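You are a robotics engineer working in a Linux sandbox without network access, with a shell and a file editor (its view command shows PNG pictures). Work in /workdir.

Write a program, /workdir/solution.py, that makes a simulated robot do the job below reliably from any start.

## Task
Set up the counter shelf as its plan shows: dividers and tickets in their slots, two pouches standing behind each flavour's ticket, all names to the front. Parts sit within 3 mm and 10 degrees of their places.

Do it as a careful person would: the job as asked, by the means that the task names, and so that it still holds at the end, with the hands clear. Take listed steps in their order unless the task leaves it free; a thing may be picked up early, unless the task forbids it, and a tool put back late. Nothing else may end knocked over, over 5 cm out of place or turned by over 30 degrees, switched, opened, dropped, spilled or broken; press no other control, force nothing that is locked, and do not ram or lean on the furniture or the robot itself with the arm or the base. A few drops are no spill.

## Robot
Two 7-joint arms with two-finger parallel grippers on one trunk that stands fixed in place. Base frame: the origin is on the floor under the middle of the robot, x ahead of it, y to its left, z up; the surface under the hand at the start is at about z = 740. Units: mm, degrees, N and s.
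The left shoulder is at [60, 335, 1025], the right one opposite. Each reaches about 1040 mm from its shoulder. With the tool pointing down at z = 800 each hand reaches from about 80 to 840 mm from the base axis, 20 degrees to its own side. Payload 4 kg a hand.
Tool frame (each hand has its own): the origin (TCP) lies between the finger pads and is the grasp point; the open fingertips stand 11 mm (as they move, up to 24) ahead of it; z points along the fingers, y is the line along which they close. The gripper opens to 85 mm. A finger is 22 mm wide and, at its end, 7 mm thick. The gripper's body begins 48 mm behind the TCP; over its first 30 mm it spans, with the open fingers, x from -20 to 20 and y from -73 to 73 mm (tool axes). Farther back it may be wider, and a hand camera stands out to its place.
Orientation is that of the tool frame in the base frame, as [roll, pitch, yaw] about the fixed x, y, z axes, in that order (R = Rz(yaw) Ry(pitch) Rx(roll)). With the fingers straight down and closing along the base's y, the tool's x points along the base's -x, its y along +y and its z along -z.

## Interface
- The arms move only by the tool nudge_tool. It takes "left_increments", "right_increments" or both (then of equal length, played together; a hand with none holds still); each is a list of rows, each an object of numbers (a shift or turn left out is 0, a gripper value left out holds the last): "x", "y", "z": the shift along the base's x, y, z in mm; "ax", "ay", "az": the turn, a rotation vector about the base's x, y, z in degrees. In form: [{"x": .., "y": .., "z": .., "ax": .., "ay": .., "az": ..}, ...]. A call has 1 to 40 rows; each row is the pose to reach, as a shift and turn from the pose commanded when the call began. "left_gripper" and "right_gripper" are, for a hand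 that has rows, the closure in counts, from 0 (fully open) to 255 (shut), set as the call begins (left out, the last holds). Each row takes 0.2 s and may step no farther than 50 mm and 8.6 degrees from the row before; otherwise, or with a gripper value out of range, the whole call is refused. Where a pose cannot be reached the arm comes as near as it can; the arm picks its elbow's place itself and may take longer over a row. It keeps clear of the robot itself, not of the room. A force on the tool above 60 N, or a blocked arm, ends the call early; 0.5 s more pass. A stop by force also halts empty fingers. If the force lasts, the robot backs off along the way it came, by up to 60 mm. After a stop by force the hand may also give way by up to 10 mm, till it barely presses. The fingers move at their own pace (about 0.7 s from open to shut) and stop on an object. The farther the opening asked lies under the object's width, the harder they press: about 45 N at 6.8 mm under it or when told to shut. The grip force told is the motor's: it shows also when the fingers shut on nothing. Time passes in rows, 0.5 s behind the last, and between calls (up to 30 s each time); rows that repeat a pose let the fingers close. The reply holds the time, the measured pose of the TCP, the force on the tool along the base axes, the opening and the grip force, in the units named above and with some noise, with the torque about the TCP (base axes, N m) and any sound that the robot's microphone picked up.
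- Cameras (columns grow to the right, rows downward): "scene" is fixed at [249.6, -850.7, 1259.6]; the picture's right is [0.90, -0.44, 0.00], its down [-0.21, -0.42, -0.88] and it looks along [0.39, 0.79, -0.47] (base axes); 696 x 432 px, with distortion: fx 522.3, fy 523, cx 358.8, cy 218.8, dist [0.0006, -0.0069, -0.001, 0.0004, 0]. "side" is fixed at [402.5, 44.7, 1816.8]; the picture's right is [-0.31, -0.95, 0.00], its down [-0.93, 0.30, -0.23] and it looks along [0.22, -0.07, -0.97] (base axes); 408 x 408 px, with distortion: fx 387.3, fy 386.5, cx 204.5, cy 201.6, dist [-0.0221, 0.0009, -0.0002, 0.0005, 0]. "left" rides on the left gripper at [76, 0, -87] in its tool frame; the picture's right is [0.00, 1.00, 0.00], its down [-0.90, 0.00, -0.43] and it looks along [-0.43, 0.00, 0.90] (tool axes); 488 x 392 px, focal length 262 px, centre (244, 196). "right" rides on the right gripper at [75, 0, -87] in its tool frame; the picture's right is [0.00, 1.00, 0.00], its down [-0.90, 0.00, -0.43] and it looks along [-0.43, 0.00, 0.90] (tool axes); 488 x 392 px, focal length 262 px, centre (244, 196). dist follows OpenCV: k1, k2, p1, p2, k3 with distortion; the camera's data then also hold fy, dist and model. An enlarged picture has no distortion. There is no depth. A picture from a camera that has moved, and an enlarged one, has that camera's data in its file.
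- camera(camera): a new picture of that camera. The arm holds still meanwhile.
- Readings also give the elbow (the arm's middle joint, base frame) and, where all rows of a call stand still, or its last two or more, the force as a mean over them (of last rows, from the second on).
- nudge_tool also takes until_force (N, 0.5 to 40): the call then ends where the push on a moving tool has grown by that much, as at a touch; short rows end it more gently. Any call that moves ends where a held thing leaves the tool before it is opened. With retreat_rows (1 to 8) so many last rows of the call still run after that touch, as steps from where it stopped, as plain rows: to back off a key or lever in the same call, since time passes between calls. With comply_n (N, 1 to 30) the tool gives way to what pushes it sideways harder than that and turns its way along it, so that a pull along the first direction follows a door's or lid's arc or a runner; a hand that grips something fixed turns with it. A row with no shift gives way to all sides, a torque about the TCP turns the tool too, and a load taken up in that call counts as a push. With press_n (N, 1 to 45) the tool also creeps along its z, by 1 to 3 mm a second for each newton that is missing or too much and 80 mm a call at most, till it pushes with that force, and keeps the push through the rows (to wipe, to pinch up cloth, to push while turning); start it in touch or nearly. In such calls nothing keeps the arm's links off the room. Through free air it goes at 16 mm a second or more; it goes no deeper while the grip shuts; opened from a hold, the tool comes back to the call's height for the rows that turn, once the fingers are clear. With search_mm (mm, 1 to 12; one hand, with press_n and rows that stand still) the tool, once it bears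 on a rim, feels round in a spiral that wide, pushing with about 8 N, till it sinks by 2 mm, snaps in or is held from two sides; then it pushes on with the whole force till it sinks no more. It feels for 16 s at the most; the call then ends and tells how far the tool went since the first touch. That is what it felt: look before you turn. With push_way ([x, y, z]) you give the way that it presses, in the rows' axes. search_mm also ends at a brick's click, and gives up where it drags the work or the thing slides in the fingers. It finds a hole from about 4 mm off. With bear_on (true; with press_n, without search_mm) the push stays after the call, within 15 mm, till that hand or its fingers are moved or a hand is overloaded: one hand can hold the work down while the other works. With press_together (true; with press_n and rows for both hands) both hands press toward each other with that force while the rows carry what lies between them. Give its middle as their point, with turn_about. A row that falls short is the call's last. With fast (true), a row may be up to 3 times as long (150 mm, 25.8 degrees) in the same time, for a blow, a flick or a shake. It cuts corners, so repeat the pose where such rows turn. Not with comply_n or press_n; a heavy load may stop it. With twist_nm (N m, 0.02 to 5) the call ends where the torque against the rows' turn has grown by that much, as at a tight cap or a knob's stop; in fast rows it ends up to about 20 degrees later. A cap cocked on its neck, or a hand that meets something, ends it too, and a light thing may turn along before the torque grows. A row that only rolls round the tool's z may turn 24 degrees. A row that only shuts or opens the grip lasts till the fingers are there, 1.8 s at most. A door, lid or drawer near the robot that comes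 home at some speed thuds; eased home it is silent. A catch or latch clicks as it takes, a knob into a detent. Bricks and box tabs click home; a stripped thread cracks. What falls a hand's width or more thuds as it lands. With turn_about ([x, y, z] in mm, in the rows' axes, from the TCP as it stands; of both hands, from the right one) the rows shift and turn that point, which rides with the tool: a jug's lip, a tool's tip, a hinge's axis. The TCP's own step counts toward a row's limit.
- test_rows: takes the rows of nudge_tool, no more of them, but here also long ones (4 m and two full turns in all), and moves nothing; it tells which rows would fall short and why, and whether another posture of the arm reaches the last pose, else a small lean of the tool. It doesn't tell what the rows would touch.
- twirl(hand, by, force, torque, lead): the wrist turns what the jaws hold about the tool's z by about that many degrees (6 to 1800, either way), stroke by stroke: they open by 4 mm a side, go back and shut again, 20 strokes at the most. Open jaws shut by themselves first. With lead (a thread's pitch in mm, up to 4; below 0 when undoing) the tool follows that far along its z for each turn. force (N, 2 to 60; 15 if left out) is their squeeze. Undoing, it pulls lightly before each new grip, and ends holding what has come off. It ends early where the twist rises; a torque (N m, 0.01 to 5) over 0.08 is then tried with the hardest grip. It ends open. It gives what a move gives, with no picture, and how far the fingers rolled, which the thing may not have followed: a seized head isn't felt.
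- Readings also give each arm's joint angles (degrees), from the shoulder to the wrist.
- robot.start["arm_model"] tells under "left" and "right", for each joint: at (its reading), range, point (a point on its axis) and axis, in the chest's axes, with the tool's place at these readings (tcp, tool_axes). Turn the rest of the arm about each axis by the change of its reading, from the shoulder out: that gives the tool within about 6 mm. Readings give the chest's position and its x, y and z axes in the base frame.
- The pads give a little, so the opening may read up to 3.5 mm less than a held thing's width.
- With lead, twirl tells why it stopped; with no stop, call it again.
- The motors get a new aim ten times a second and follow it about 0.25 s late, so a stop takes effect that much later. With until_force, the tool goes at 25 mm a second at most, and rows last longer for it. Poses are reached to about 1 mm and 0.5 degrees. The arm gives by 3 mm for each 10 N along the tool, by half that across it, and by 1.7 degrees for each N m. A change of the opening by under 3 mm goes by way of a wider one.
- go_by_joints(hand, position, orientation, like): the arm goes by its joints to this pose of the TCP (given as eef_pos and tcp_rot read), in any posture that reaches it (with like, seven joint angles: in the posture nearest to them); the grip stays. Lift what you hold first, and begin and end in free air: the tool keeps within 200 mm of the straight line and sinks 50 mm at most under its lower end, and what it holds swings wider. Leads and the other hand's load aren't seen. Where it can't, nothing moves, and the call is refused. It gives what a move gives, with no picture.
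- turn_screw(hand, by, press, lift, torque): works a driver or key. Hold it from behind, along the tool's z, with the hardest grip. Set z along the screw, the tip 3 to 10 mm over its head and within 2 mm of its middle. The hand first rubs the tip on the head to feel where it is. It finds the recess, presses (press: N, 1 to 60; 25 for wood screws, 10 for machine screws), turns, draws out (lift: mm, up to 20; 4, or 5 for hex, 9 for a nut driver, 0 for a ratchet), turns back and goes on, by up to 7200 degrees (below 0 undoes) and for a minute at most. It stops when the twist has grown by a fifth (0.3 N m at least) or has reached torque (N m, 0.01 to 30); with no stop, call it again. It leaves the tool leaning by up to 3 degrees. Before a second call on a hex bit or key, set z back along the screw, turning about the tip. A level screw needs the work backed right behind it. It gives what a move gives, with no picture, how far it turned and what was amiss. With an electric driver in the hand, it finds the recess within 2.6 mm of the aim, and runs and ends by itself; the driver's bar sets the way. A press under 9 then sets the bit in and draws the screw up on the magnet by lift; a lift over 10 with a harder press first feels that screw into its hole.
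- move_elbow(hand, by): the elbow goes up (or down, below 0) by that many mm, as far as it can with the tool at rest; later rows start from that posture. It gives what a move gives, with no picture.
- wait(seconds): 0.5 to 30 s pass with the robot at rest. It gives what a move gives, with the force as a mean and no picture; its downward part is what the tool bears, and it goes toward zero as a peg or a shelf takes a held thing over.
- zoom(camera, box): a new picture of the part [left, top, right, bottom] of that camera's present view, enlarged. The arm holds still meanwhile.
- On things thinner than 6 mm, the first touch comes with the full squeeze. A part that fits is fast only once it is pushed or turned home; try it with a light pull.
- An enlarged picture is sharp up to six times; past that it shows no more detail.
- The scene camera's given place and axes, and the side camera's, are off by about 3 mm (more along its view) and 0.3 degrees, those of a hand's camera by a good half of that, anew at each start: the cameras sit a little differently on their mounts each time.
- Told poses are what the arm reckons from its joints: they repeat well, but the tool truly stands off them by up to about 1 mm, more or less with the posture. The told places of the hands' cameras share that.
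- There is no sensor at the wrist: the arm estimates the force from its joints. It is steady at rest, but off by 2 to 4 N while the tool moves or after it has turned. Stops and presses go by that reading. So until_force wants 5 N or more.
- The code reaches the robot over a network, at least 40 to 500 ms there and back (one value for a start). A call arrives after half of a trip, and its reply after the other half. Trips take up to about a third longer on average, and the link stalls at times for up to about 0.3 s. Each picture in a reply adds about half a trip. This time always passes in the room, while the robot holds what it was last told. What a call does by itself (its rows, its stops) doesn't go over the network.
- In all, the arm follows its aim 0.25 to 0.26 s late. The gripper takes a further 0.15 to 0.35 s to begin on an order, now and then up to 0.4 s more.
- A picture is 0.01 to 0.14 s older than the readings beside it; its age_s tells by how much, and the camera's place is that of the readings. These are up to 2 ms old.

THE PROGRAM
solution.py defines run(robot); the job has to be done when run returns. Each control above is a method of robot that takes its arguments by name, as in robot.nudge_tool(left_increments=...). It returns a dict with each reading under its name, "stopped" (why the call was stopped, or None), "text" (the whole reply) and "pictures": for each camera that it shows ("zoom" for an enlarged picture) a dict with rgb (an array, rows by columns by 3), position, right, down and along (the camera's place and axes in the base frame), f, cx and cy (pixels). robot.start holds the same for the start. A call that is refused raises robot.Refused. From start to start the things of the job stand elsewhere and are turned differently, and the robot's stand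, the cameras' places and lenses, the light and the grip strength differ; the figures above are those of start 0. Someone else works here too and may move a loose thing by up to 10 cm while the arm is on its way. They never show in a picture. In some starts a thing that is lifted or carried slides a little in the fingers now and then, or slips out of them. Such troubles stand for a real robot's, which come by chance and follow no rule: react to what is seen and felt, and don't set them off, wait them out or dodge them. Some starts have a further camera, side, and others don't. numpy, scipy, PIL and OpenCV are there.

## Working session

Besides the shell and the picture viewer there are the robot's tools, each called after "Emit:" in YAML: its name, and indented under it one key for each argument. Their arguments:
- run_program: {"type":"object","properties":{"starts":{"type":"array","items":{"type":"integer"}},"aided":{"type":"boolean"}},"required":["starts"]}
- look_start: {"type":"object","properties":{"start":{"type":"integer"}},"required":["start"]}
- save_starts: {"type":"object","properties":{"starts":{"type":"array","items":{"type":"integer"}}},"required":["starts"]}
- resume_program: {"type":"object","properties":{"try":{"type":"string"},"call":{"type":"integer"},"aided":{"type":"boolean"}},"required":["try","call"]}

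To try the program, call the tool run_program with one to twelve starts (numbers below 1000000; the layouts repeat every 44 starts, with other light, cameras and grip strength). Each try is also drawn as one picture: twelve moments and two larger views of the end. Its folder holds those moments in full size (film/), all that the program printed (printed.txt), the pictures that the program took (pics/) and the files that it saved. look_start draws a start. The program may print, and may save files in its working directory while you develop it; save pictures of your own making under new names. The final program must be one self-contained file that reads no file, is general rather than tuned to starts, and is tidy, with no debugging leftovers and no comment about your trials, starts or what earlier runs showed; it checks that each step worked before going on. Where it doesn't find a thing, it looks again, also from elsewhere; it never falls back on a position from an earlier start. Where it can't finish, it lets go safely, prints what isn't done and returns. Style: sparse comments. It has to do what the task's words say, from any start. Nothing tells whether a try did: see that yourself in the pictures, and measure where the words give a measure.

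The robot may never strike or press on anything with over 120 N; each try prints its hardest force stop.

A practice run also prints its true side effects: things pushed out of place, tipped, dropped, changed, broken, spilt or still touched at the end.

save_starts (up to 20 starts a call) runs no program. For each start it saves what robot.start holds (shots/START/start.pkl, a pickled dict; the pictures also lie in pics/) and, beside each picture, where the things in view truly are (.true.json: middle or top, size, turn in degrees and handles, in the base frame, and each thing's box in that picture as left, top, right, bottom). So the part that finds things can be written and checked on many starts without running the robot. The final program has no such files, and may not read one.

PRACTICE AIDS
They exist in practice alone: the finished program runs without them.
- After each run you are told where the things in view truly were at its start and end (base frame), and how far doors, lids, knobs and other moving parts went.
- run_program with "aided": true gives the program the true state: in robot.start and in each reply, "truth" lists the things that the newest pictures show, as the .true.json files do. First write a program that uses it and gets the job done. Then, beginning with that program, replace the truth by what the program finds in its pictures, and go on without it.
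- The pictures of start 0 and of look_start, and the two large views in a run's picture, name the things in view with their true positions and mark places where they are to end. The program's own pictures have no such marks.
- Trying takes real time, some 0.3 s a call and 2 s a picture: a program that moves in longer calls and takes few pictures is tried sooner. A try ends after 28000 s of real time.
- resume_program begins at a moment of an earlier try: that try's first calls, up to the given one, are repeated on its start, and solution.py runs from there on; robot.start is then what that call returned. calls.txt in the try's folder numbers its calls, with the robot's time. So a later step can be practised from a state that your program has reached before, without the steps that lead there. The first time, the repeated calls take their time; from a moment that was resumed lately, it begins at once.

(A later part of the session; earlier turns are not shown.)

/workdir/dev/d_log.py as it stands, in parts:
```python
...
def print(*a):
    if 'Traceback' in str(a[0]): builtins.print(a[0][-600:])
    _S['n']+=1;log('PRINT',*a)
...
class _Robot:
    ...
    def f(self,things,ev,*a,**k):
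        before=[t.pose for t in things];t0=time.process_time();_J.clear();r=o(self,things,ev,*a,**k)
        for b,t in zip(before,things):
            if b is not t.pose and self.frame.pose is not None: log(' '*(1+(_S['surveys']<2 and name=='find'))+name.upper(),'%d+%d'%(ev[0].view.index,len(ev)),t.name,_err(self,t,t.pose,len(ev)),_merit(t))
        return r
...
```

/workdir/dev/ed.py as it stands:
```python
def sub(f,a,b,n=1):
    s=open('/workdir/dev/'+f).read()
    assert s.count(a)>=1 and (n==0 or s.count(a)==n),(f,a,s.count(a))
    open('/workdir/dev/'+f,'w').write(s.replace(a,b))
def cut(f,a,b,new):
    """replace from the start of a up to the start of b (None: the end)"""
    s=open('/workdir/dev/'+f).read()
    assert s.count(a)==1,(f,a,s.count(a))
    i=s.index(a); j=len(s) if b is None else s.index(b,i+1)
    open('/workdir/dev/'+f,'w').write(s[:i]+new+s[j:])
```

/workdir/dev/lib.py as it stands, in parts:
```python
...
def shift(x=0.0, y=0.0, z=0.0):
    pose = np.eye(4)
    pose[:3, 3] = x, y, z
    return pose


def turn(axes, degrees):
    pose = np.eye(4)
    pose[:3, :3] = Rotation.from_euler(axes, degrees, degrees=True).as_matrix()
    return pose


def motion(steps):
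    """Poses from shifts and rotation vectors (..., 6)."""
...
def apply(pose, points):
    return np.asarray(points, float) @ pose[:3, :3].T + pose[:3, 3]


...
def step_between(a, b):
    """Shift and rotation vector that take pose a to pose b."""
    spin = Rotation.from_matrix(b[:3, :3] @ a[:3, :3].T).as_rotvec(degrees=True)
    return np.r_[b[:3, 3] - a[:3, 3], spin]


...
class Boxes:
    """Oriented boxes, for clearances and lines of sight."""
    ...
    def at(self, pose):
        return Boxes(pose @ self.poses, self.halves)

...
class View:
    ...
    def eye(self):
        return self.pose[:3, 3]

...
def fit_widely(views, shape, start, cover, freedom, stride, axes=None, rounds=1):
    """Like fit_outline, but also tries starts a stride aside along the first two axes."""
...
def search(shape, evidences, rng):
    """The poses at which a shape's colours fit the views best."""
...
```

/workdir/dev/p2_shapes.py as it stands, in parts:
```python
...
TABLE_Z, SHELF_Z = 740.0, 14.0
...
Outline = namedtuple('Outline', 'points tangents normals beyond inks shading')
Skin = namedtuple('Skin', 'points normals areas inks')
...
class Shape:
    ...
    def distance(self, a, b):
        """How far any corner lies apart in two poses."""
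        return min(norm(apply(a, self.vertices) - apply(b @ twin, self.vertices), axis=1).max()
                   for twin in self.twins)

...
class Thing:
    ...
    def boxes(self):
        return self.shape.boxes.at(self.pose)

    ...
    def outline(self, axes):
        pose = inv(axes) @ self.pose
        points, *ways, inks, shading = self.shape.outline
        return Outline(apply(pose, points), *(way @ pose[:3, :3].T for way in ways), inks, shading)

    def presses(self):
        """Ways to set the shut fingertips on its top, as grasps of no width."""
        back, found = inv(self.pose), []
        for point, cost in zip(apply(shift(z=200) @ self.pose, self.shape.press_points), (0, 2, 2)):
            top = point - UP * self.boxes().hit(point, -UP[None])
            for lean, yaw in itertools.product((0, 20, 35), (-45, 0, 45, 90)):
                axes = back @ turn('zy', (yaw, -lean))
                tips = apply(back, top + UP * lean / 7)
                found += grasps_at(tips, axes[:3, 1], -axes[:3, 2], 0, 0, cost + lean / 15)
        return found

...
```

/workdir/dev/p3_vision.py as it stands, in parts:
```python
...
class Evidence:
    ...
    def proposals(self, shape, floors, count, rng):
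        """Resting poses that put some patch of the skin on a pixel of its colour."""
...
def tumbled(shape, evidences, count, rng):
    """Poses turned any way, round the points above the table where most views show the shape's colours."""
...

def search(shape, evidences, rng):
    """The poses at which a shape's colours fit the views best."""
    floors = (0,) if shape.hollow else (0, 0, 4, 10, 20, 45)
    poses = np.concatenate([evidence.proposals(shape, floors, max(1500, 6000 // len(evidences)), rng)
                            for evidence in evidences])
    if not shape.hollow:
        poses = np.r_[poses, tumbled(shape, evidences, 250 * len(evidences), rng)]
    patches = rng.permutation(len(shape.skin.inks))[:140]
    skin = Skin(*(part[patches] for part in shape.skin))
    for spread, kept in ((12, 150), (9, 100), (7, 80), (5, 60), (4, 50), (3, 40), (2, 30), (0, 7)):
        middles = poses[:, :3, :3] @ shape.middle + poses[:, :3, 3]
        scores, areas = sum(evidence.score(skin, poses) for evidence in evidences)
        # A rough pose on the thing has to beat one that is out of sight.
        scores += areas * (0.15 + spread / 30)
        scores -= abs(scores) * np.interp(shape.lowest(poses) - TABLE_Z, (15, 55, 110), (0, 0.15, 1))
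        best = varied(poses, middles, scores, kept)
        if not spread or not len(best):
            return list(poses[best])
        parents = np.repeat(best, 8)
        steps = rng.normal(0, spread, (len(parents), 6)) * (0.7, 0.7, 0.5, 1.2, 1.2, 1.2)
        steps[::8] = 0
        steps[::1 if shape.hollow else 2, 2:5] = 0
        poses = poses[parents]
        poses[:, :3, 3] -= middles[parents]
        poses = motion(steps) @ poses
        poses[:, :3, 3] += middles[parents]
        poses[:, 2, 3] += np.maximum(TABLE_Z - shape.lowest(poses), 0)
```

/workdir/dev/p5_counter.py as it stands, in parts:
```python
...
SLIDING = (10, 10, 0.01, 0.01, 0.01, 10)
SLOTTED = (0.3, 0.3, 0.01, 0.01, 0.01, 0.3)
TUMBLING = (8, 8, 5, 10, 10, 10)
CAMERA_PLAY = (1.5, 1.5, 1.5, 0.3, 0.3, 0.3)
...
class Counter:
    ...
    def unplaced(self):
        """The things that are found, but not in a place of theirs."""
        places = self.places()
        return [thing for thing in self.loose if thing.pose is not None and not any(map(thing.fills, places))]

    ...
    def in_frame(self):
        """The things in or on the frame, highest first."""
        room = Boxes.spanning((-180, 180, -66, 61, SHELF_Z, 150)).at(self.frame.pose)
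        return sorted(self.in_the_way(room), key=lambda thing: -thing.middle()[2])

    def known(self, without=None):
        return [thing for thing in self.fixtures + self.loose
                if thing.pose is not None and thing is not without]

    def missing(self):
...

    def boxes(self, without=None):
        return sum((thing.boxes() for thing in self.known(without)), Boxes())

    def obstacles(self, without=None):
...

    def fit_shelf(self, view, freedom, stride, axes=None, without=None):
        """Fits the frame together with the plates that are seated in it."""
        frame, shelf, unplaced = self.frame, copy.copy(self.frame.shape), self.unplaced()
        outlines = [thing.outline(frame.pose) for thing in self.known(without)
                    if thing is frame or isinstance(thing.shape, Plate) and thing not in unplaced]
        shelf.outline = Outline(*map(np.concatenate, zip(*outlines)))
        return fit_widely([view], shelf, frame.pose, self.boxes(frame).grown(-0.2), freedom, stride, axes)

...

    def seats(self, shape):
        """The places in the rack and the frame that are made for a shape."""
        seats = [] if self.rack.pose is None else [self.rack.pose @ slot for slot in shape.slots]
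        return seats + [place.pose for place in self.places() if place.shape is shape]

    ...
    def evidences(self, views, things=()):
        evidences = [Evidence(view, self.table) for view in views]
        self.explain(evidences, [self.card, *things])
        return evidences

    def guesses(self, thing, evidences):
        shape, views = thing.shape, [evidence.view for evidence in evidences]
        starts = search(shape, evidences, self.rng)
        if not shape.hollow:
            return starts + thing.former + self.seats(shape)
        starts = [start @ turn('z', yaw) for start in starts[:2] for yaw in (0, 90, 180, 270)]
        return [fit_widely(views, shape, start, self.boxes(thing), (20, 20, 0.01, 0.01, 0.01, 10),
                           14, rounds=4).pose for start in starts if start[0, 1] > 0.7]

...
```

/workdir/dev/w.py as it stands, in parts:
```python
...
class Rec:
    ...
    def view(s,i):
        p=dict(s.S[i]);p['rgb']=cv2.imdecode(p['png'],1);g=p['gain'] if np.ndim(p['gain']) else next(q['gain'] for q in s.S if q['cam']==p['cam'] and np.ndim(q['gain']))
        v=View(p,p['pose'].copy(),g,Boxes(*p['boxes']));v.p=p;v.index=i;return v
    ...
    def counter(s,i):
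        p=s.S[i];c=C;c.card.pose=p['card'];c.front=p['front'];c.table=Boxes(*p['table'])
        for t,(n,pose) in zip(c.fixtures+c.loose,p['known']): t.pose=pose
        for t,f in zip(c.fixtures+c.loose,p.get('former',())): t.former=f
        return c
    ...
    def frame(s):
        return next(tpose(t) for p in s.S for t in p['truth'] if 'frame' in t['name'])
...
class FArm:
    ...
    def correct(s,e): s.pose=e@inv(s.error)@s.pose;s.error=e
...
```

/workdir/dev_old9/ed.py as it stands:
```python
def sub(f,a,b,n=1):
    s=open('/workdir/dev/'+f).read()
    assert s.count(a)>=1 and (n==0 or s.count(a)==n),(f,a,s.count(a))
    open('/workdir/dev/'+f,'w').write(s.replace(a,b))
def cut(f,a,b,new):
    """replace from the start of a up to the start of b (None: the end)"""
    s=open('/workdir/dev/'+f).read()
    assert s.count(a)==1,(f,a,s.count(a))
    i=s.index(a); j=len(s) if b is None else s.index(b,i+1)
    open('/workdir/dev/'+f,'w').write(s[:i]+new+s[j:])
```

```bash
cd /workdir/runs && grep -v "^  " 021_start46/log.txt | cut -c1-190 | head -120
```

```text
SURVEY 4-30 t111 cpu 76 frame moved 2.1 missing []
CARRY divider l w3 [17 0 -98] to [-90 9 32] $0.7
 AT 30 [35.6 -152.2 26] ERR [-0.4 -0.2 0] y-90 t0/0 e0.98 c0.98 a0.32 o0.0
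 AT 40 [-89.9 9 32] ERR [0.1 0 0] y-90 t0/0 e0.88 c0.40 a0.35 o0.0
CARRY divider r w3 [17 0 -98] to [0 9 32] $0.8
 AT 44 [-36.3 -152.3 26] ERR [-0.3 -0.3 0] y-90 t0/0 e0.97 c0.96 a0.32 o0.0
 AT 54 [-0.2 9 32] ERR [0.8 -1 0] y-90 t0/0 e0.94 c0.40 a0.32 o0.0
TESTMOVE [frame, divider, divider] [16 -19.9 0] -4
CARRY divider r w3 [17 0 -98] to [90 9 32] $0.8
 AT 58 [-8.6 -168.6 26] ERR [-8.6 -16.6 0] y-90 t0/0 e0.94 c0.96 a0.33 o0.0
FRAME 29.9
PRINT the frame has moved
CARRY divider r w3 [19 0 -98] to [-51 -151 26] $2.0
 AT 70 [-51.5 -150 26] ERR [-15.5 0 0] y-90 t0/0 e0.95 c0.98 a0.32 o0.0
FRAME 15.6
 CONFIRM 76+12 rack [0.1 -153.9 8] e0.68 c0.62 a1.36 o0.0
 CONFIRM 76+12 aloo pouch [-379.1 -119.4 15.8] up [0 -99 -14] ERR [2.9 -0.4 0.8] y-86 t98/98 e0.80 c0.70 a0.15 o0.1
 CONFIRM 76+12 ratlami pouch [273.5 -143.8 16.7] up [0 99 -14] ERR [-0.5 -0.8 1.7] y87 t98/98 e0.77 c0.71 a0.22 o0.1
 CONFIRM 76+12 pudina pouch [370.7 -140.6 14.7] up [1 -100 -8] ERR [-0.3 -0.6 -0.3] y-85 t97/94 e0.77 c0.27 a0.14 o0.2
SURVEY 74-88 t383 cpu 7 frame moved 0.6 missing []
CARRY divider r w3 [0 0 -100] to [90 9 32] $1.6
 AT 88 [-36 -150.4 26] ERR [0 -0.4 0] y-90 t0/0 e0.95 c0.93 a0.32 o0.0
 AT 98 [90.2 9 32] ERR [0.2 0 0] y-90 t0/0 e0.83 c0.35 a0.34 o0.0
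CARRY aloo ticket l w3 [0 0 -100] to [-135 -56 32] $0.7
 AT 102 [114.7 -176.1 26] ERR [-0.3 -0.1 0] y-90 t0/0 e0.95 c0.73 a0.15 o0.0
 AT 112 [-135 -56.1 32] ERR [1 -0.1 0] y-90 t0/0 e0.91 c0.90 a0.16 o0.0
CARRY ratlami ticket l w3 [0 0 -100] to [-45 -56 32] $0.7
 AT 116 [-115.8 -175.9 26] ERR [-0.8 0.1 0] y-90 t0/0 e0.96 c0.78 a0.13 o0.0
 AT 126 [-45 -55.9 32] ERR [1 0.1 0] y-90 t0/0 e0.92 c0.80 a0.17 o0.0
TESTMOVE [rack, gathiya ticket, pudina ticket] [-21.8 -20.5 0] 1
CARRY gathiya ticket r w3 [0 0 -100] to [45 -56 32] $0.7
 AT 130 [114.5 -128.2 26] ERR [-0.5 -0.2 0] y-90 t0/0 e0.89 c0.74 a0.22 o0.2
PRINT the gathiya ticket needs another grasp
 CONFIRM 132+2 rack LOST e0.16 c0.36 a0.66 o0.0
 CONFIRM 132+2 pudina ticket LOST [-115 -128 26] y-90 t0 e0.15 c-0.54 a0.27 o0.2
 CONFIRM 136+12 pudina pouch [370.9 -139.9 13.7] up [0 -99 -14] ERR [-0.1 0.1 -1.3] y-85 t97/98 e0.68 c0.38 a0.15 o0.1
 FIND 136+24 rack [0.5 -153.5 8] e0.65 c0.76 a3.66 o0.0
 FIND 136+24 pudina ticket [-114.9 -127.7 26] ERR [0.1 0.3 0] y-90 t0/0 e0.79 c0.43 a1.54 o0.0
SURVEY 134-160 t708 cpu 33 frame moved 0.3 missing []
CARRY gathiya ticket r w3 [0 0 -100] to [45 -56 32] $0.7
 AT 160 [114.9 -128.4 26] ERR [-0.1 -0.4 0] y-90 t0/0 e0.94 c0.80 a0.16 o0.0
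 AT 170 [45 -56 32] ERR [1 0 0] y-90 t0/0 e0.92 c0.77 a0.17 o0.0
CARRY pudina ticket r w3 [0 0 -100] to [135 -56 32] $0.8
 AT 174 [-114.2 -127.6 26] ERR [0.8 0.4 0] y-90 t0/0 e0.76 c0.24 a0.17 o0.0
 AT 184 [135 -55.9 32] ERR [0 0.1 0] y-90 t0/0 e0.67 c0.13 a0.16 o0.0
CARRY aloo pouch r w68 [0 42 -91] to [-135 28 66] $3.0
 AT 188 [369.7 -22.3 56.2] ERR [-1.3 -0.3 0.2] y-80 t0/0 e0.59 c0.30 a0.20 o0.1
 AT 198 [-136.4 26.5 66.3] ERR [-0.4 -0.5 0.3] y-90 t0/0 e0.66 c0.42 a0.32 o0.0
CARRY aloo pouch l w68 [0 26 -97] to [-135 28 66] $0.4
 AT 202 [-134.5 26.5 66.3] ERR [1.5 -0.5 0.3] y-90 t0/0 e0.63 c0.42 a0.30 o0.0
TESTMOVE [tray, aloo pouch, gathiya pouch, pudina pouch, ratlami pouch] [-37.2 10.2 0] 6
CARRY ratlami pouch l w68 [0 26 -97] to [-45 28 66] $1.8
 AT 206 LOST [274 -143 15] y87 t98 [-274 0 57] y-100 t0 e0.07 c-0.98 a0.29 o0.1
PRINT the ratlami pouch isnt where it was
 CONFIRM 208+2 aloo pouch LOST [-382 -119 15] y-86 t98 [-136 27 66] y-90 t0 e0.26 c-0.42 a0.23 o0.1
 CONFIRM 208+2 pudina pouch LOST [371 -140 15] y-85 t97 [-377 -1 56] y96 t0 e0.02 c-0.52 a0.24 o0.1
 CONFIRM 212+12 tray [321.9 -90.3 5] e0.88 c0.66 a0.13 o0.0
 CONFIRM 212+12 tray [-331 -106.9 5] e0.38 c0.36 a0.18 o0.0
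 CONFIRM 212+12 gathiya pouch LOST [-271 -119 14] y87 t100 [269 -25 56] y84 t0 e0.24 c-0.01 a0.21 o0.1
 CONFIRM 212+24 tray LOST e0.21 c0.21 a1.73 o0.0
 FIND 212+24 tray [-326.1 -69.3 5] e0.67 c0.41 a1.68 o0.0
 FIND 212+24 aloo pouch [-380.3 -118.9 15.8] up [0 -99 -14] ERR [1.7 0.1 0.8] y-86 t98/98 e0.74 c0.70 a1.39 o0.1
 FIND 212+24 gathiya pouch [-270.9 -119.1 16.1] up [0 99 -14] ERR [0.1 -0.1 2.1] y87 t100/98 e0.73 c0.83 a1.84 o0.1
 FIND 212+24 pudina pouch [-375.5 -0.7 56.3] ERR [1.5 0.3 0.3] y96 t0/0 e0.69 c0.63 a0.84 o0.1
 FIND 212+24 ratlami pouch [-274.4 0.9 56.3] ERR [-0.4 0.9 -0.7] y-100 t0/0 e0.69 c0.42 a1.00 o0.1
SURVEY 210-236 t1066 cpu 59 frame moved 0.3 missing []
CARRY ratlami pouch l w68 [0 26 -97] to [-45 28 66] $2.0
 AT 236 [-275.2 0.3 56.3] ERR [-1.2 0.3 -0.7] y-100 t0/0 e0.61 c0.20 a0.28 o0.1
 AT 246 [-44.9 27.3 66.3] ERR [-0.9 0.3 -0.7] y-92 t0/0 e0.63 c0.26 a0.31 o0.0
CARRY gathiya pouch r w68 [0 0 -100] to [-81 -288 52] $4.6
 AT 250 [269.3 -25.5 56.2] ERR [0.3 -0.5 0.2] y84 t0/0 e0.68 c0.54 a0.40 o0.1
 AT 258 [-81.7 -288.6 52.3] ERR [-0.7 0.4 0.3] y29 t0/0 e0.85 c0.74 a0.44 o0.1
CARRY gathiya pouch r w68 [0 26 -97] to [45 28 66] $1.2
 AT 262 [-82.3 -288.9 52.3] ERR [-1.3 0.1 0.3] y29 t0/0 e0.74 c0.71 a0.35 o0.1
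 AT 272 [44.8 28.2 66.3] ERR [-0.2 0.2 0.3] y-90 t0/0 e0.66 c0.33 a0.32 o0.0
TESTMOVE [pudina pouch] [-51.9 -1.9 0] -7
CARRY pudina pouch l w68 [0 9 -100] to [-81 -288 52] $4.6
 AT 276 LOST [371 -140 15] y-85 t97 [-377 -1 56] y96 t0 e0.06 c-0.98 a0.39 o0.1
PRINT the pudina pouch isnt where it was
 FIND 282+24 pudina pouch [-376.3 -1.1 56.3] ERR [0.7 -0.1 0.3] y96 t0/0 e0.70 c0.63 a0.84 o0.1
SURVEY 280-306 t1395 cpu 23 frame moved 0.8 missing []
CARRY pudina pouch l w68 [0 -9 -100] to [80 -289 52] $4.6
 AT 306 [-377.2 -1.5 56.3] ERR [-0.2 -0.5 0.3] y96 t0/0 e0.59 c0.48 a0.37 o0.1
 AT 314 [80.3 -288.7 52.3] ERR [0.3 0.3 0.3] y31 t0/0 e0.69 c0.24 a0.43 o0.1
CARRY pudina pouch r w68 [0 26 -97] to [135 28 66] $1.2
 AT 318 [78.8 -289.2 52.3] ERR [-1.2 -0.2 0.3] y31 t0/0 e0.59 c0.70 a0.40 o0.1
 AT 328 [134.8 28 66.2] ERR [0.8 1 0.2] y-89 t0/0 e0.64 c0.23 a0.28 o0.0
CARRY aloo pouch l w64 [0 97 -26] to [170 -349 52] $7.3
 AT 332 [-382.4 -119.3 15.8] up [0 -99 -14] ERR [-0.4 -0.3 0.8] y-86 t98/98 e0.66 c0.53 a0.57 o0.1
 AT 340 [169.5 -348.9 52.3] ERR [-1.5 0.1 0.3] y131 t0/0 e0.67 c0.30 a0.48 o0.1
CARRY aloo pouch l w68 [0 9 -100] to [-135 -20 66] $0.5
 AT 344 [169.7 -348.9 52.3] ERR [-1.3 0.1 0.3] y131 t0/0 e0.52 c0.68 a0.30 o0.1
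 AT 354 [-135.3 -20.2 66.3] ERR [0.7 -0.2 0.3] y-91 t0/0 e0.69 c0.26 a0.34 o0.0
TESTMOVE [frame, aloo pouch, pudina pouch, gathiya pouch, ratlami pouch, aloo pouch, divider, pudina ticket, gathiya ticket, divider, ratlami ticket, divider, aloo ticket] [43.9 -7.4 0] 1
CARRY ratlami pouch r w64 [0 -94 -34] to [-187 -388 52] $7.5
 AT 358 [262.7 -193.5 16.7] up [0 99 -14] ERR [-11.3 -50.5 1.7] y87 t98/98 e0.71 c0.75 a0.56 o0.1
 AT 366 [-189.2 -390.2 52.3] ERR [-17.2 -39.2 -0.7] y-129 t0/0 e0.60 c0.29 a0.46 o0.1
FRAME 20.8
 CONFIRM 372+12 divider LOST [-1 10 32] y-90 t0 [90 9 32] y-90 t0 [-90 9 32] y-90 t0 e0.61 c-0.07 a1.22 o0.4
 CONFIRM 372+12 divider [-3.2 3.4 32] ERR [-2.2 -6.6 0] y-90 t0/0 e0.54 c0.38 a2.18 o0.0
 CONFIRM 372+12 divider [87.9 -3.2 32] ERR [-2.1 -12.2 0] y-90 t0/0 e0.56 c0.31 a1.77 o0.0
 CONFIRM 372+12 aloo ticket LOST [-136 -56 32] y-90 t0 e0.28 c-0.12 a0.94 o0.0
 CONFIRM 372+12 ratlami ticket LOST [-46 -56 32] y-90 t0 e0.07 c-1.00 a1.41 o0.1
 CONFIRM 372+12 gathiya ticket LOST [44 -56 32] y-90 t0 e0.07 c-1.00 a1.43 o0.1
 CONFIRM 372+12 pudina ticket LOST [135 -56 32] y-90 t0 e0.15 c-0.99 a0.91 o0.1
 CONFIRM 372+12 aloo pouch LOST [-136 -20 66] y-91 t0 [-136 27 66] y-90 t0 e0.23 c-0.24 a1.24 o0.0
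 CONFIRM 372+12 pudina pouch LOST [371 -140 15] y-85 t97 [134 27 66] y-89 t0 e0.18 c-0.68 a1.27 o0.0
 CONFIRM 372+12 aloo pouch LOST [-136 -20 66] y-91 t0 [-136 27 66] y-90 t0 e0.21 c-0.53 a1.34 o0.0
 CONFIRM 372+12 ratlami pouch LOST [-172 -351 53] y-129 t0 [-44 27 67] y-92 t0 e0.23 c-0.54 a2.17 o0.0
 CONFIRM 372+12 gathiya pouch LOST [-271 -119 14] y87 t100 [45 28 66] y-90 t0 e0.22 c-0.57 a2.29 o0.0
 CONFIRM 372+12 pudina pouch [370.8 -166.5 13.7] up [0 -99 -14] ERR [-0.2 -26.5 -1.3] y-85 t97/98 e0.63 c0.22 a0.11 o0.1
 CONFIRM 372+24 divider [-3.3 -3.6 32] ERR [-2.3 -13.6 0] y-90 t0/0 e0.50 c0.18 a3.66 o0.0
 CONFIRM 372+24 pudina pouch [368.4 -168 13.7] up [0 -99 -14] ERR [-2.6 -28 -1.3] y-85 t97/98 e0.68 c0.38 a1.48 o0.1
 FIND 372+36 ratlami pouch [-48.2 -0.9 66.3] ERR [-4.2 -27.9 -0.7] y-92 t0/0 e0.67 c0.34 a3.16 o0.3
 FIND 372+36 gathiya pouch [41.4 -0.1 66.2] ERR [-3.6 -28.1 0.2] y-90 t0/0 e0.71 c0.30 a3.24 o0.3
SURVEY 370-408 t1924 cpu 362 frame moved 0.0 missing [divider, aloo ticket, ratlami ticket, gathiya ticket, pudina ticket, aloo pouch, pudina pouch, aloo pouch]
CARRY ratlami pouch l w68 [0 34 -94] to [78 -378 52] $2.8
 AT 408 [-46.8 -2 66.3] ERR [-2.8 -29 -0.7] y-92 t0/0 e0.57 c0.39 a0.29 o0.3
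 AT 416 [77.4 -379.1 52.3] ERR [-2.6 -30.1 -0.7] y-68 t0/0 e0.51 c0.05 a0.23 o0.1
CARRY gathiya pouch r w68 [0 26 -97] to [-82 -378 52] $2.0
```

```bash
cd /workdir/runs && for r in 44 45 47 49 53; do echo == $r; grep "^TESTMOVE\|^PRINT\|^FRAME\|^SURVEY\|^real" 021_start$r/log.txt | sed 's/\(TESTMOVE \[[a-z ]*\)[^]]*\]/\1]/' | cut -c1-130; done
```

```text
== 44
SURVEY 4-30 t85 cpu 78 frame moved 3.6 missing []
TESTMOVE [rack] [-32.2 -35.3 0] -7
PRINT right hand: row 4: FORCE
SURVEY 72-98 t323 cpu 38 frame moved 0.1 missing []
TESTMOVE [frame] [33.5 -21.1 0] -3
FRAME 10.7
PRINT the frame has moved
FRAME 48.2
SURVEY 170-184 t716 cpu 8 frame moved 1.2 missing []
TESTMOVE [aloo pouch] [-48.4 12.5 0] -7
PRINT the aloo pouch needs another grasp
SURVEY 216-230 t910 cpu 9 frame moved 0.3 missing []
TESTMOVE [tray] [-44.9 -4.1 0] 8
PRINT the gathiya pouch needs another grasp
SURVEY 274-300 t1176 cpu 32 frame moved 0.4 missing []
TESTMOVE [frame] [10.6 -9.1 0] 4
PRINT left hand: row 6: the held thing left the tool
FRAME 25.5
SURVEY 396-422 t1724 cpu 23 frame moved 2.8 missing []
SURVEY 474-488 t2018 cpu 9 frame moved 0.3 missing []
real 3086 cpu 591 robot 2018 pics 488 carries 26 prints 5 surveys 7
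== 45
SURVEY 4-30 t96 cpu 85 frame moved 1.8 missing []
TESTMOVE [frame] [12.6 1 0] 5
FRAME 26.3
PRINT the frame has moved
SURVEY 74-88 t363 cpu 8 frame moved 1.7 missing []
TESTMOVE [rack] [-62.3 33.3 0] -8
PRINT the gathiya ticket needs another grasp
SURVEY 134-160 t654 cpu 34 frame moved 0.3 missing []
TESTMOVE [ratlami pouch] [-51.1 18.2 0] 1
PRINT the ratlami pouch isnt where it was
SURVEY 206-232 t967 cpu 27 frame moved 0.5 missing []
TESTMOVE [frame] [5.9 -7.8 0] -4
FRAME 22.5
SURVEY 258-272 t1143 cpu 9 frame moved 4.2 missing []
TESTMOVE [tray] [-31.5 8.3 0] 2
PRINT the aloo pouch needs another grasp
SURVEY 304-330 t1363 cpu 25 frame moved 0.6 missing []
PRINT the ratlami pouch sits wrongly in the fingers
SURVEY 374-388 t1643 cpu 9 frame moved 0.8 missing []
SURVEY 470-484 t2074 cpu 9 frame moved 0.4 missing []
real 3153 cpu 585 robot 2074 pics 484 carries 26 prints 5 surveys 8
== 47
SURVEY 4-30 t85 cpu 78 frame moved 1.6 missing []
TESTMOVE [rack] [-25.8 -9.5 0] 11
PRINT the divider needs another grasp
SURVEY 62-88 t307 cpu 35 frame moved 0.2 missing []
TESTMOVE [frame] [14.3 -2.3 0] 4
FRAME 21.3
PRINT the frame has moved
SURVEY 168-182 t673 cpu 9 frame moved 7.3 missing []
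TESTMOVE [frame] [7.7 -14.7 0] -5
FRAME 30.5
PRINT the frame has moved
SURVEY 226-240 t884 cpu 9 frame moved 0.9 missing []
TESTMOVE [gathiya pouch] [-50.1 10.4 0] -6
PRINT the gathiya pouch needs another grasp
SURVEY 258-272 t995 cpu 9 frame moved 0.3 missing []
TESTMOVE [tray] [-36.9 17.4 0] -10
PRINT the gathiya pouch needs another grasp
SURVEY 380-394 t1492 cpu 7 frame moved 0.3 missing []
SURVEY 446-460 t1737 cpu 8 frame moved 0.3 missing []
real 2795 cpu 561 robot 1737 pics 460 carries 26 prints 5 surveys 7
== 49
SURVEY 4-30 t100 cpu 83 frame moved 1.6 missing []
TESTMOVE [rack] [-46.4 -13.9 0] -8
PRINT the divider needs another grasp
SURVEY 34-60 t225 cpu 38 frame moved 0.4 missing []
PRINT the divider needs another grasp
SURVEY 92-106 t426 cpu 8 frame moved 0.4 missing []
TESTMOVE [frame] [19.5 8.2 0] 3
FRAME 32.2
PRINT the frame has moved
SURVEY 136-150 t586 cpu 9 frame moved 0.7 missing []
PRINT the pudina ticket has slipped out
SURVEY 196-222 t881 cpu 21 frame moved 0.1 missing []
TESTMOVE [tray] [-40.2 -21.8 0] -1
PRINT the aloo pouch needs another grasp
SURVEY 240-266 t1062 cpu 50 frame moved 0.2 missing []
TESTMOVE [frame] [20.2 -15.5 0] 0
FRAME 25.5
PRINT the frame has moved
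SURVEY 322-336 t1374 cpu 8 frame moved 0.7 missing []
TESTMOVE [aloo pouch] [-43.1 14.9 0] 7
PRINT the aloo pouch needs another grasp
SURVEY 382-396 t1594 cpu 9 frame moved 0.4 missing []
SURVEY 500-514 t2072 cpu 8 frame moved 0.3 missing []
real 3244 cpu 649 robot 2072 pics 514 carries 28 prints 7 surveys 9
== 53
SURVEY 4-30 t91 cpu 88 frame moved 2.2 missing []
TESTMOVE [frame] [20.1 -11 0] -4
FRAME 36.0
PRINT the frame has moved
SURVEY 46-60 t216 cpu 8 frame moved 1.3 missing []
TESTMOVE [rack] [-42.7 -49.6 0] 11
PRINT the ratlami ticket needs another grasp
SURVEY 120-146 t548 cpu 33 frame moved 0.4 missing []
TESTMOVE [tray] [-12.4 -11.1 0] 8
SURVEY 200-226 t886 cpu 36 frame moved 0.4 missing []
TESTMOVE [frame] [34.3 13.3 0] -3
FRAME 22.4
SURVEY 266-304 t1232 cpu 378 frame moved 0.0 missing [divider, ratlami ticket, gathiya ticket, pudina ticket]
FRAME 29.9
PRINT the frame has moved
SURVEY 344-370 t1457 cpu 21 frame moved 0.8 missing []
PRINT the divider needs another grasp
SURVEY 374-388 t1525 cpu 7 frame moved 0.6 missing []
TESTMOVE [ratlami pouch] [-30.3 8.9 0] 12
PRINT the ratlami pouch needs another grasp
SURVEY 500-514 t2067 cpu 9 frame moved 0.5 missing []
SURVEY 592-606 t2472 cpu 8 frame moved 0.5 missing []
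real 3978 cpu 1089 robot 2472 pics 606 carries 32 prints 5 surveys 9
```

```bash
cd /workdir/dev && cat t43.py; ls *.py | tr '\n' ' '; cat lib.py 2>/dev/null | head -60
```

```text
# replay + draw
from w import *
ims=[]
for a in sys.argv[1:]:
  n,*I=a.split(':');R=Rec(n)
  for i in map(int,I):
    c=R.counter(i);t=c.loose[R.S[i]['tag'][1]];arm=R.arms(i)
    try: c.look_at(t,arm) if R.S[i]['tag'][0]=='at' else c.look_at_load(arm)
    except Setback as e: print(e);continue
    e,T=R.err(i,t);print(n,i,e,T and (T['yaw'],T['tilt']),t.pose[2,:3])
    for v in (arm.v,arm.other.v): ims.append(label(draw(v,[(t.shape,t.pose,(0,255,0))],c.boxes(t),1,np.clip(255*(v.rgb[...,::-1]/200)**.75,0,255).astype('u1').copy()),'%s %d'%(n,v.index)))
mont('/workdir/tmp/a.png',ims,4)
anch.py anch2.py base0.py build.py d_drop.py d_log.py d_move.py d_only.py d_room.py d_survey.py d_true.py e1.py e2.py e3.py e4.py ed.py fake.py fing.py fing2.py fing3.py jumps.py lib.py mkdrop.py odd.py p1_geom.py p2_shapes.py p3_vision.py p4_arm.py p5_counter.py p6_job.py t1.py t10.py t11.py t12.py t13.py t14.py t15.py t16.py t17.py t18.py t19.py t2.py t20.py t21.py t22.py t23.py t24.py t25.py t26.py t27.py t28.py t29.py t3.py t30.py t31.py t32.py t33.py t34.py t35.py t36.py t37.py t38.py t39.py t4.py t40.py t41.py t42.py t43.py t44.py t45.py t46.py t47.py t48.py t49.py t5.py t50.py t51.py t52.py t53.py t54.py t55.py t56.py t57.py t58.py t59.py t6.py t60.py t61.py t62.py t63.py t64.py t65.py t66.py t67.py t7.py t70.py t71.py t72.py t73.py t74.py t75.py t76.py t77.py t78.py t79.py t8.py t80.py t81.py t82.py t83.py t9.py tri.py u.py unused.py v.py w.py """Sets up the counter shelf as its plan shows: dividers, then tickets, then pouches.

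Poses are 4x4 matrices, in mm. A thing's own axes are x to the right as seen from its front,
y to its back and z up, from the middle of its foot.
"""
import copy
import functools
import itertools
from collections import namedtuple
from contextlib import suppress

import cv2
import numpy as np
from numpy.linalg import inv, norm
from scipy.optimize import linear_sum_assignment
from scipy.spatial.distance import cdist
from scipy.spatial.transform import Rotation


# ---------------------------------------------------------------- geometry

def shift(x=0.0, y=0.0, z=0.0):
    pose = np.eye(4)
    pose[:3, 3] = x, y, z
    return pose


def turn(axes, degrees):
    pose = np.eye(4)
    pose[:3, :3] = Rotation.from_euler(axes, degrees, degrees=True).as_matrix()
    return pose


def motion(steps):
    """Poses from shifts and rotation vectors (..., 6)."""
    steps = np.asarray(steps, float)
    poses = np.tile(np.eye(4), steps.shape[:-1] + (1, 1))
    poses[..., :3, :3] = Rotation.from_rotvec(steps[..., 3:], degrees=True).as_matrix()
    poses[..., :3, 3] = steps[..., :3]
    return poses


def placed(pose, point):
    pose = pose.copy()
    pose[..., :3, 3] = point
    return pose


def apply(pose, points):
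    return np.asarray(points, float) @ pose[:3, :3].T + pose[:3, 3]


def unit(vectors):
    return vectors / np.maximum(norm(vectors, axis=-1, keepdims=True), 1e-9)


def dot(a, b):
    return (a * b).sum(-1)
```

```bash
cd /workdir/dev && cat w.py; sed -n 1,40p v.py; cat build.py
```

```text
"""replay helpers for runs recorded with the full job"""
from v import *
import lib
class Rec:
    def __init__(s,name): s.name=name;s.start,s.S=load(name);s.rigid()
    def rigid(s):
        import os
        if 'rigid' in s.S[0] or os.environ.get('OLD'): return
        M={}
        for p in s.S[:2]:
            q=dict(p);q['rgb']=cv2.imdecode(p['png'],1);v=View(q,camera_pose(p),np.float32(1),Boxes());t=p['T'][p['cam']];M[p['cam']]=shift(*-fit_pads(v,t)[0])@inv(t)@v.pose
        for p in s.S: p['pose']=p['T'][p['cam']]@M[p['cam']]
    def view(s,i):
        p=dict(s.S[i]);p['rgb']=cv2.imdecode(p['png'],1);g=p['gain'] if np.ndim(p['gain']) else next(q['gain'] for q in s.S if q['cam']==p['cam'] and np.ndim(q['gain']))
        v=View(p,p['pose'].copy(),g,Boxes(*p['boxes']));v.p=p;v.index=i;return v
    def aview(s,i):
        v=s.view(i);v.pose=s.S[i].get('anchored',v.pose);return v
    def counter(s,i):
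        p=s.S[i];c=C;c.card.pose=p['card'];c.front=p['front'];c.table=Boxes(*p['table'])
        for t,(n,pose) in zip(c.fixtures+c.loose,p['known']): t.pose=pose
        for t,f in zip(c.fixtures+c.loose,p.get('former',())): t.former=f
        return c
    def arms(s,i):
        a,b=FArm(s,i),FArm(s,i+1);a.other,b.other=b,a;return a
    def true(s,i,name,n=2):
        return [t for p in s.S[i:i+n] for t in p['truth'] or () if tname(t)==name]
    def frame(s):
        return next(tpose(t) for p in s.S for t in p['truth'] if 'frame' in t['name'])
    def err(s,i,thing,pose=None,n=2):
        pose=thing.pose if pose is None else pose
        m=apply(inv(C.frame.pose)@pose,thing.shape.middle);F=s.frame()
        T=s.true(i,thing.name,n)
        if not T: return np.full(3,np.nan),None
        t=min(T,key=lambda t:norm(apply(inv(F),t['centre'])-m));return m-apply(inv(F),t['centre']),t
    def tagged(s,kind):
        L=[i for i,p in enumerate(s.S) if p['tag'] and p['tag'][0]==kind and p['cam']==p['tag'][2]]
        return L
class FArm:
    def __init__(s,R,i):
        p=R.S[i];s.R,s.i,s.name=R,i,p['cam'];s.pose=p['T'][s.name];s.width=p['w'][s.name];s.camera=s;s.load=None;s.error=np.eye(4)
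        if s.name in p['hold']: k,g=p['hold'][s.name];s.load=C.loose[k];s.grasp=Grasp(*g)
        r=p['reading'];s.error=s.pose@inv(shift(*r[s.name+'_eef_pos'])@turn('xyz',r[s.name+'_tcp_rot']))
    def look(s,pts=None): s.v=s.R.view(s.i);return s.v
    def correct(s,e): s.pose=e@inv(s.error)@s.pose;s.error=e
PAL=(np.array([[np.exp(l+(2*r+y)/3),np.exp(l+(y-r)/3),np.exp(l-(r+2*y)/3)] for l,r,y,*_ in COLOURS.values()])-12)
def label(im,s): cv2.putText(im,s,(4,16),0,.5,(0,255,255),1,cv2.LINE_AA);return im
class FRobot:
    Refused=KeyError
    def __init__(s,start): s.start=start
def job(R,i):
    J=Job(FRobot(R.start));J.rig.reading={**R.start,**R.S[i]['reading']};J.counter=J.planner.counter=R.counter(i)
    for a in J.arms: a.aim=a.pose
    return J
def show(c,k): return k and '%s %s w%d %s to %s up %s $%.1f'%(k.thing.name,k.arm.name,k.grasp.width,k.grasp.tool[:3,2],apply(inv(c.frame.pose)@k.target,k.thing.shape.middle).round(),k.target[2,:3],k.cost)
import subprocess,sys,json,glob,time
subprocess.run([sys.executable,'/workdir/dev/build.py','lib.py','p1_geom.py','p2_shapes.py','p3_vision.py','p4_arm.py','p5_counter.py','p6_job.py'],check=True)
from u import *
from lib import *
np.set_printoptions(precision=2,suppress=True,linewidth=170)
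def camT(p):
    T=shift(*p['position']);T[:3,:3]=Rotation.from_matrix(np.c_[p['right'],p['down'],p['along']]).as_matrix();return T
def tpose(t):
    c=shift(*t['centre'])@turn('z',t['yaw']+(90 if 'divider' in t['name'] else 0))
    if t['tilt']>45: c=c@turn('x',t['tilt']*np.sign(t['yaw']))
    c=c@shift(z=-t['size'][2]/2)
    if 'frame' in t['name']: c[2,3]=740
    return c
def draw(v,items,cover=Boxes(),sc=1,im=None):
    if im is None: im=cv2.resize(np.clip(v.rgb[...,::-1]*1.15,0,255).astype('u1'),None,fx=sc,fy=sc,interpolation=cv2.INTER_CUBIC)
    for sh,T,col in items:
        ch=v.visible_outline(sh,T,cover)
        for u in (v.project(apply(T,sh.outline.points[ch]))[0]+.5)*sc-.5: cv2.circle(im,tuple((u*16).round().astype(int)),14,col,-1,cv2.LINE_AA,4)
    return im
def gain_of(p): return WOOD/np.median(p['rgb'][:90].reshape(-1,3),0).astype('f')
def tname(t): return t['name'].replace('small ','').replace('row ','').replace('counter shelf ','')
class Run:
    def __init__(s,name):
        s.name=name;s.start,s.S=load(name); s.gain={}
        for i,p in enumerate(s.S):
            if p['f']<263 and p['cam'] not in s.gain: s.gain[p['cam']]=balance(cv2.imdecode(p['png'],1).astype('f'))
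        s.things=s.start.get('truth') or []
        s.frame=tpose(s.things[0]) if s.things else None
    def view(s,i):
        p=dict(s.S[i]);p['rgb']=cv2.imdecode(p['png'],1);v=View(p,p['pose'].copy(),s.gain[p['cam']],Boxes(*p['boxes']));v.p=p;v.index=i;return v
    def truth(s,i): return [Thing(tname(t),C.shapes.get(tname(t),C.frame.shape),tpose(t)) for t in s.S[i]['truth']]
C=Counter()
def rect(v,T,ra,rb,s,gain=1.3,grid=10):
    """picture resampled on the x-z plane of T (z up)"""
    A,B=np.meshgrid(np.arange(ra[0],ra[1],1/s),np.arange(rb[1],rb[0],-1/s))
    im=np.clip(v.sample(v.project(apply(T,np.stack([A,0*A,B],-1)))[0])[...,::-1]*gain,0,255).astype('u1').copy()
    xs=range(-(-ra[0]//grid)*grid,ra[1],grid);zs=range(-(-rb[0]//grid)*grid,rb[1],grid)
    for x in xs:
        cv2.putText(im,str(x),(int((x-ra[0])*s)-8,12),0,.38,(0,255,255))
        for z in zs: cv2.drawMarker(im,(int((x-ra[0])*s),int((rb[1]-z)*s)),(0,0,255),0,5)
import sys,os
os.chdir('/workdir/dev')
s=''.join(open(f).read() for f in sys.argv[2:]).replace('#COLOURS\n',open('colours.txt').read())
open(sys.argv[1],'w').write(s); compile(s,'x','exec')
```

```bash
cd /workdir/dev && grep -n "def shelf\|fit_shelf\|def track_frame" p5_counter.py p6_job.py; cat > e1.py <<'E'
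from ed import *
sub('p2_shapes.py',"""    def presses(self):""","""    def skin(self, axes):
        pose, skin = inv(axes) @ self.pose, self.shape.skin
        return skin._replace(points=apply(pose, skin.points), normals=skin.normals @ pose[:3, :3].T)

    def presses(self):""")
sub('p5_counter.py',"""    def known(self, without=None):
        return [thing for thing in self.fixtures + self.loose
                if thing.pose is not None and thing is not without]
""","""    def known(self, *without):
        return [thing for thing in self.fixtures + self.loose
                if thing.pose is not None and thing not in without]
""")
sub('p5_counter.py',"""    def boxes(self, without=None):
        return sum((thing.boxes() for thing in self.known(without)), Boxes())
""","""    def boxes(self, *without):
        return sum((thing.boxes() for thing in self.known(*without)), Boxes())
""")
cut('p5_counter.py',"    def fit_shelf(","    def seats(",'''    def shelf(self, without=None):
        """The frame and the things placed in it as one shape, and the boxes of all else."""
        axes, shape = self.frame.pose, copy.copy(self.frame.shape)
        parts = self.known(without, *self.unplaced(), *self.fixtures[1:])
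        outlines = [part.outline(axes) for part in parts if not isinstance(part.shape, Pouch)]
        shape.outline = Outline(*map(np.concatenate, zip(*outlines)))
        shape.skin = Skin(*map(np.concatenate, zip(*(part.skin(axes) for part in parts))))
        shape.boxes = sum((part.boxes() for part in parts), Boxes()).at(inv(axes))
        return shape, self.boxes(without, *parts)

    def move_frame(self, pose):
        """Gives the frame a new pose; what is in it moves along."""
        move = pose @ inv(self.frame.pose)
        for thing in [*self.in_frame(), self.frame]:
            thing.pose = move @ thing.pose

    def track_frame(self, views):
        """Tells whether the frame shows away from its place, and if so follows it there."""
        (shelf, cover), pose = self.shelf(), self.frame.pose
        best = fit_widely(views, shelf, pose, cover, SLIDING, 6)
        if best.support < 0.5 or shelf.distance(best.pose, pose) > 7:
            for start in search(shelf, self.evidences(views), self.rng)[:3]:
                fit = fit_widely(views, shelf, start, cover, ROAMING, 14, rounds=4)
                best = fit if fit.support > best.support + 0.03 and fit.count > best.count / 2 else best
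        moved = best.support > 0.3 and shelf.distance(best.pose, pose) > 7
        if moved:
            self.move_frame(best.pose)
        return moved

    def refit_frame(self, views):
        """Gives the frame the mean of its poses in close views; tells whether any showed it."""
        (shelf, cover), pose = self.shelf(), self.frame.pose
        fits = [fit_widely([view], shelf, pose, cover, SLIDING, 6) for view in views]
        steps = [step_between(np.eye(4), inv(pose) @ fit.pose) for fit in fits if fit.support > 0.35]
        if steps:
            self.move_frame(pose @ motion(np.mean(steps, 0)))
        return bool(steps)

    def anchor(self, arm, view, without=None):
        """Takes the error of the arm's pose out of its view, as far as the frame shows it."""
        view.pose = inv(arm.error) @ view.pose
        (shelf, cover), height = self.shelf(without), view.eye[2] - TABLE_Z
        fit = fit_widely([view], shelf, self.frame.pose, cover, CAMERA_PLAY, max(3, height / 100), view.pose)
        if fit.count > max(60, 0.3 * height) and fit.support > 0.38:
            arm.correct(self.frame.pose @ inv(fit.pose))
        view.pose = arm.error @ view.pose
        return view

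''')
sub('p5_counter.py',"SLOTTED = (","ROAMING = (20, 20, 0.01, 0.01, 0.01, 10)\nSLOTTED = (")
sub('p5_counter.py',"""self.boxes(thing), (20, 20, 0.01, 0.01, 0.01, 10),
                           14, rounds=4).pose for start in starts if start[0, 1] > 0.7]""","""self.boxes(thing), ROAMING, 14, rounds=4).pose
                for start in starts if start[0, 1] > 0.7]""")
E
grep -q "def track_frame" p5_counter.py || python3 e1.py
cat > t84.py <<'E'
# frame tracking benchmark
from w import *
rng=np.random.default_rng(1);mode=sys.argv[1]
for n in sys.argv[2:]:
    R=Rec(n);out=[]
    I=[i for i in range(8,len(R.S)-1) if R.S[i]['f']<263 and R.S[i+1]['f']<263 and not R.S[i]['tag'] and R.S[i]['cam']=='left' and R.S[i+1]['cam']=='right' and R.S[i]['cx']==244]
    for i in I[::1 if mode=='still' else 3]:
        c=R.counter(i);V=[R.view(i),R.view(i+1)];P=c.frame.pose
        kind='P' if R.S[i]['hold'] else 'A' if V[0].eye[2]<1100 else 'L'
        if mode=='still':
            sh,cv=c.shelf();f=fit_widely(V,sh,P,cv,SLIDING,6);out.append('%s%.2f/%.0f'%(kind,f.support,sh.distance(f.pose,P)));continue
        a=rng.uniform(0,6.28);d=rng.uniform(15,100)
        c.move_frame(P@shift(d*np.cos(a),d*abs(np.sin(a)))@turn('z',rng.uniform(-12,12)))
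        sh,cv=c.shelf();f=fit_widely(V,sh,c.frame.pose,cv,SLIDING,6)
        t=time.time();m=c.track_frame(V)
        out.append('%s%d(%.2f):%s%.0f/%.0fs'%(kind,d,f.support,'' if m else 'NO',c.frame.shape.distance(c.frame.pose,P),time.time()-t))
    print(n,*out,flush=True)
E
timeout 280 python3 t84.py still 020_start24 020_start28 020_start30 020_start62 & (sleep 5; timeout 500 python3 t84.py moved 020_start27 020_start29 020_start51); wait
```

```text
p5_counter.py:142:    def fit_shelf(self, view, freedom, stride, axes=None, without=None):
p5_counter.py:157:        fits = [self.fit_shelf(view, SLIDING, 6) for view in views]
p5_counter.py:166:        fit = self.fit_shelf(view, CAMERA_PLAY, max(3, height / 100), view.pose, without)
p6_job.py:273:    def shelf_tiles(self):
020_start24 L0.50/2 A0.68/0 L0.47/2 A0.64/0 L0.49/2 L0.51/1 L0.50/2 L0.52/1 L0.54/0 L0.52/1 L0.55/1 L0.54/1 A0.68/1 L0.55/1 L0.55/1 L0.54/1 L0.53/2 L0.55/1 L0.54/1 L0.54/1 L0.54/1 L0.52/1 A0.64/1 L0.53/2 L0.51/1 L0.53/1 L0.53/1 L0.52/2 L0.51/1 L0.52/0 L0.51/1 A0.63/0
020_start28 L0.58/1 L0.59/1 L0.61/1 L0.62/1 L0.61/1 L0.60/1 L0.60/1 L0.59/1 L0.61/1 L0.61/1 L0.60/1 L0.59/1 L0.61/1 L0.60/1 L0.60/1 L0.59/1 L0.59/1 L0.58/1 L0.59/0 L0.58/1 L0.56/1 L0.56/1 A0.68/1
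020_start30 L0.49/1 L0.49/0 L0.49/1 L0.50/1 L0.51/1 L0.51/1 L0.50/1 L0.50/2 L0.53/2 L0.51/1 L0.51/1 L0.54/1 L0.51/2 L0.49/2 L0.50/2 L0.48/1 L0.50/1 L0.50/1 L0.50/1 L0.49/1 L0.50/1 A0.62/0
020_start27 L95(0.24):1/5s L41(0.20):392/9s L49(0.15):392/6s L79(0.34):391/6s L82(0.13):1/9s L26(0.32):2/8s L37(0.21):NO58/8s L56(0.18):1/7s L76(0.17):1/6s A28(0.22):NO66/4s
020_start62 L0.48/1 L0.47/1 L0.47/2 L0.51/1 L0.48/2 L0.48/2 L0.48/3 L0.48/1 L0.51/1 L0.50/1 L0.47/2 L0.47/2 L0.50/0 L0.48/2 L0.50/1 L0.49/1 L0.47/3 L0.46/1 L0.49/0 L0.45/1 L0.45/1 L0.44/1 A0.57/1
020_start29 L24(0.27):392/8s L67(0.16):389/8s L59(0.16):392/7s L69(0.14):2/7s L37(0.17):3/6s L58(0.17):NO70/5s L84(0.16):2/5s L31(0.23):1/4s
020_start51 L21(0.22):1/5s L89(0.15):474/6s A15(0.48):391/6s L86(0.15):NO104/6s L69(0.13):93/8s L27(0.29):NO29/5s L50(0.17):NO57/4s L72(0.19):2/4s L90(0.17):1/4s L80(0.20):1/4s
```

```bash
cd /workdir/dev && cat > e1.py <<'E'
from ed import *
sub('p5_counter.py',"""        if best.support < 0.5 or shelf.distance(best.pose, pose) > 7:
            for start in search(shelf, self.evidences(views), self.rng)[:3]:
""","""        if best.support < 0.43 or shelf.distance(best.pose, pose) > 7:
            around = pose @ motion(self.rng.uniform(-1, 1, (5000, 6)) * (120, 120, 0, 0, 0, 30))
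            for start in search(shelf, self.evidences(views), self.rng, around)[:4]:
""")
sub('p3_vision.py','''def search(shape, evidences, rng):
    """The poses at which a shape's colours fit the views best."""
    floors = (0,) if shape.hollow else (0, 0, 4, 10, 20, 45)
    poses = np.concatenate([evidence.proposals(shape, floors, max(1500, 6000 // len(evidences)), rng)
                            for evidence in evidences])
    if not shape.hollow:
        poses = np.r_[poses, tumbled(shape, evidences, 250 * len(evidences), rng)]
''','''def anywhere(shape, evidences, rng):
    """Poses all over the table, from which to search."""
    floors = (0,) if shape.hollow else (0, 0, 4, 10, 20, 45)
    poses = np.concatenate([evidence.proposals(shape, floors, max(1500, 6000 // len(evidences)), rng)
                            for evidence in evidences])
    return poses if shape.hollow else np.r_[poses, tumbled(shape, evidences, 250 * len(evidences), rng)]


def search(shape, evidences, rng, poses):
    """Refines the poses to the few at which a shape's colours fit the views best."""
''')
sub('p5_counter.py',"starts = search(shape, evidences, self.rng)\n","starts = search(shape, evidences, self.rng, anywhere(shape, evidences, self.rng))\n")
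E
python3 e1.py; timeout 500 python3 t84.py moved 020_start27 020_start29 020_start51 020_start24 & (sleep 5; timeout 500 python3 t84.py moved 020_start28 020_start30 020_start62 020_start31); wait
```

```text
020_start28 L95(0.26):1/12s L41(0.23):1/11s L49(0.17):1/12s L79(0.41):1/11s L82(0.18):1/14s L26(0.34):1/14s L37(0.22):0/10s L56(0.21):1/7s
020_start27 L95(0.24):1/11s L41(0.20):1/10s L49(0.15):1/12s L79(0.34):1/9s L82(0.13):1/14s L26(0.32):2/11s L37(0.21):1/13s L56(0.18):1/14s L76(0.17):1/8s A28(0.22):103/6s
020_start30 L76(0.16):1/7s L28(0.24):1/10s L24(0.48):4/13s L67(0.15):1/12s L59(0.16):2/11s L69(0.14):1/14s L37(0.20):1/19s A58(0.22):181/7s
020_start29 L24(0.27):1/9s L67(0.16):2/9s L59(0.16):2/9s L69(0.14):2/11s L37(0.17):3/15s L58(0.17):2/13s L84(0.16):2/12s L31(0.23):1/11s
020_start62 L84(0.11):1/11s L31(0.26):1/11s L21(0.25):3/10s L89(0.13):1/9s L15(0.48):2/11s L86(0.16):1/10s L69(0.17):0/12s L27(0.28):1/9s
020_start51 L21(0.22):1/9s L89(0.15):1/10s A15(0.48):1/9s L86(0.15):1/11s L69(0.13):1/13s L27(0.29):2/12s L50(0.17):1/9s L72(0.19):2/13s L90(0.17):1/7s L80(0.20):1/9s
020_start31 L50(0.13):1/10s L72(0.21):1/9s L90(0.11):1/13s L80(0.15):1/12s L20(0.29):5/13s L46(0.15):1/9s L30(0.22):1/11s L37(0.25):2/12s L68(0.15):1/9s
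020_start24 L20(0.28):2/9s A46(0.16):0/12s L30(0.26):2/9s L37(0.23):1/12s A68(0.11):1/8s L70(0.21):1/12s L68(0.12):1/11s L61(0.16):1/9s L35(0.22):1/8s L36(0.20):2/9s L25(0.26):1/7s
```

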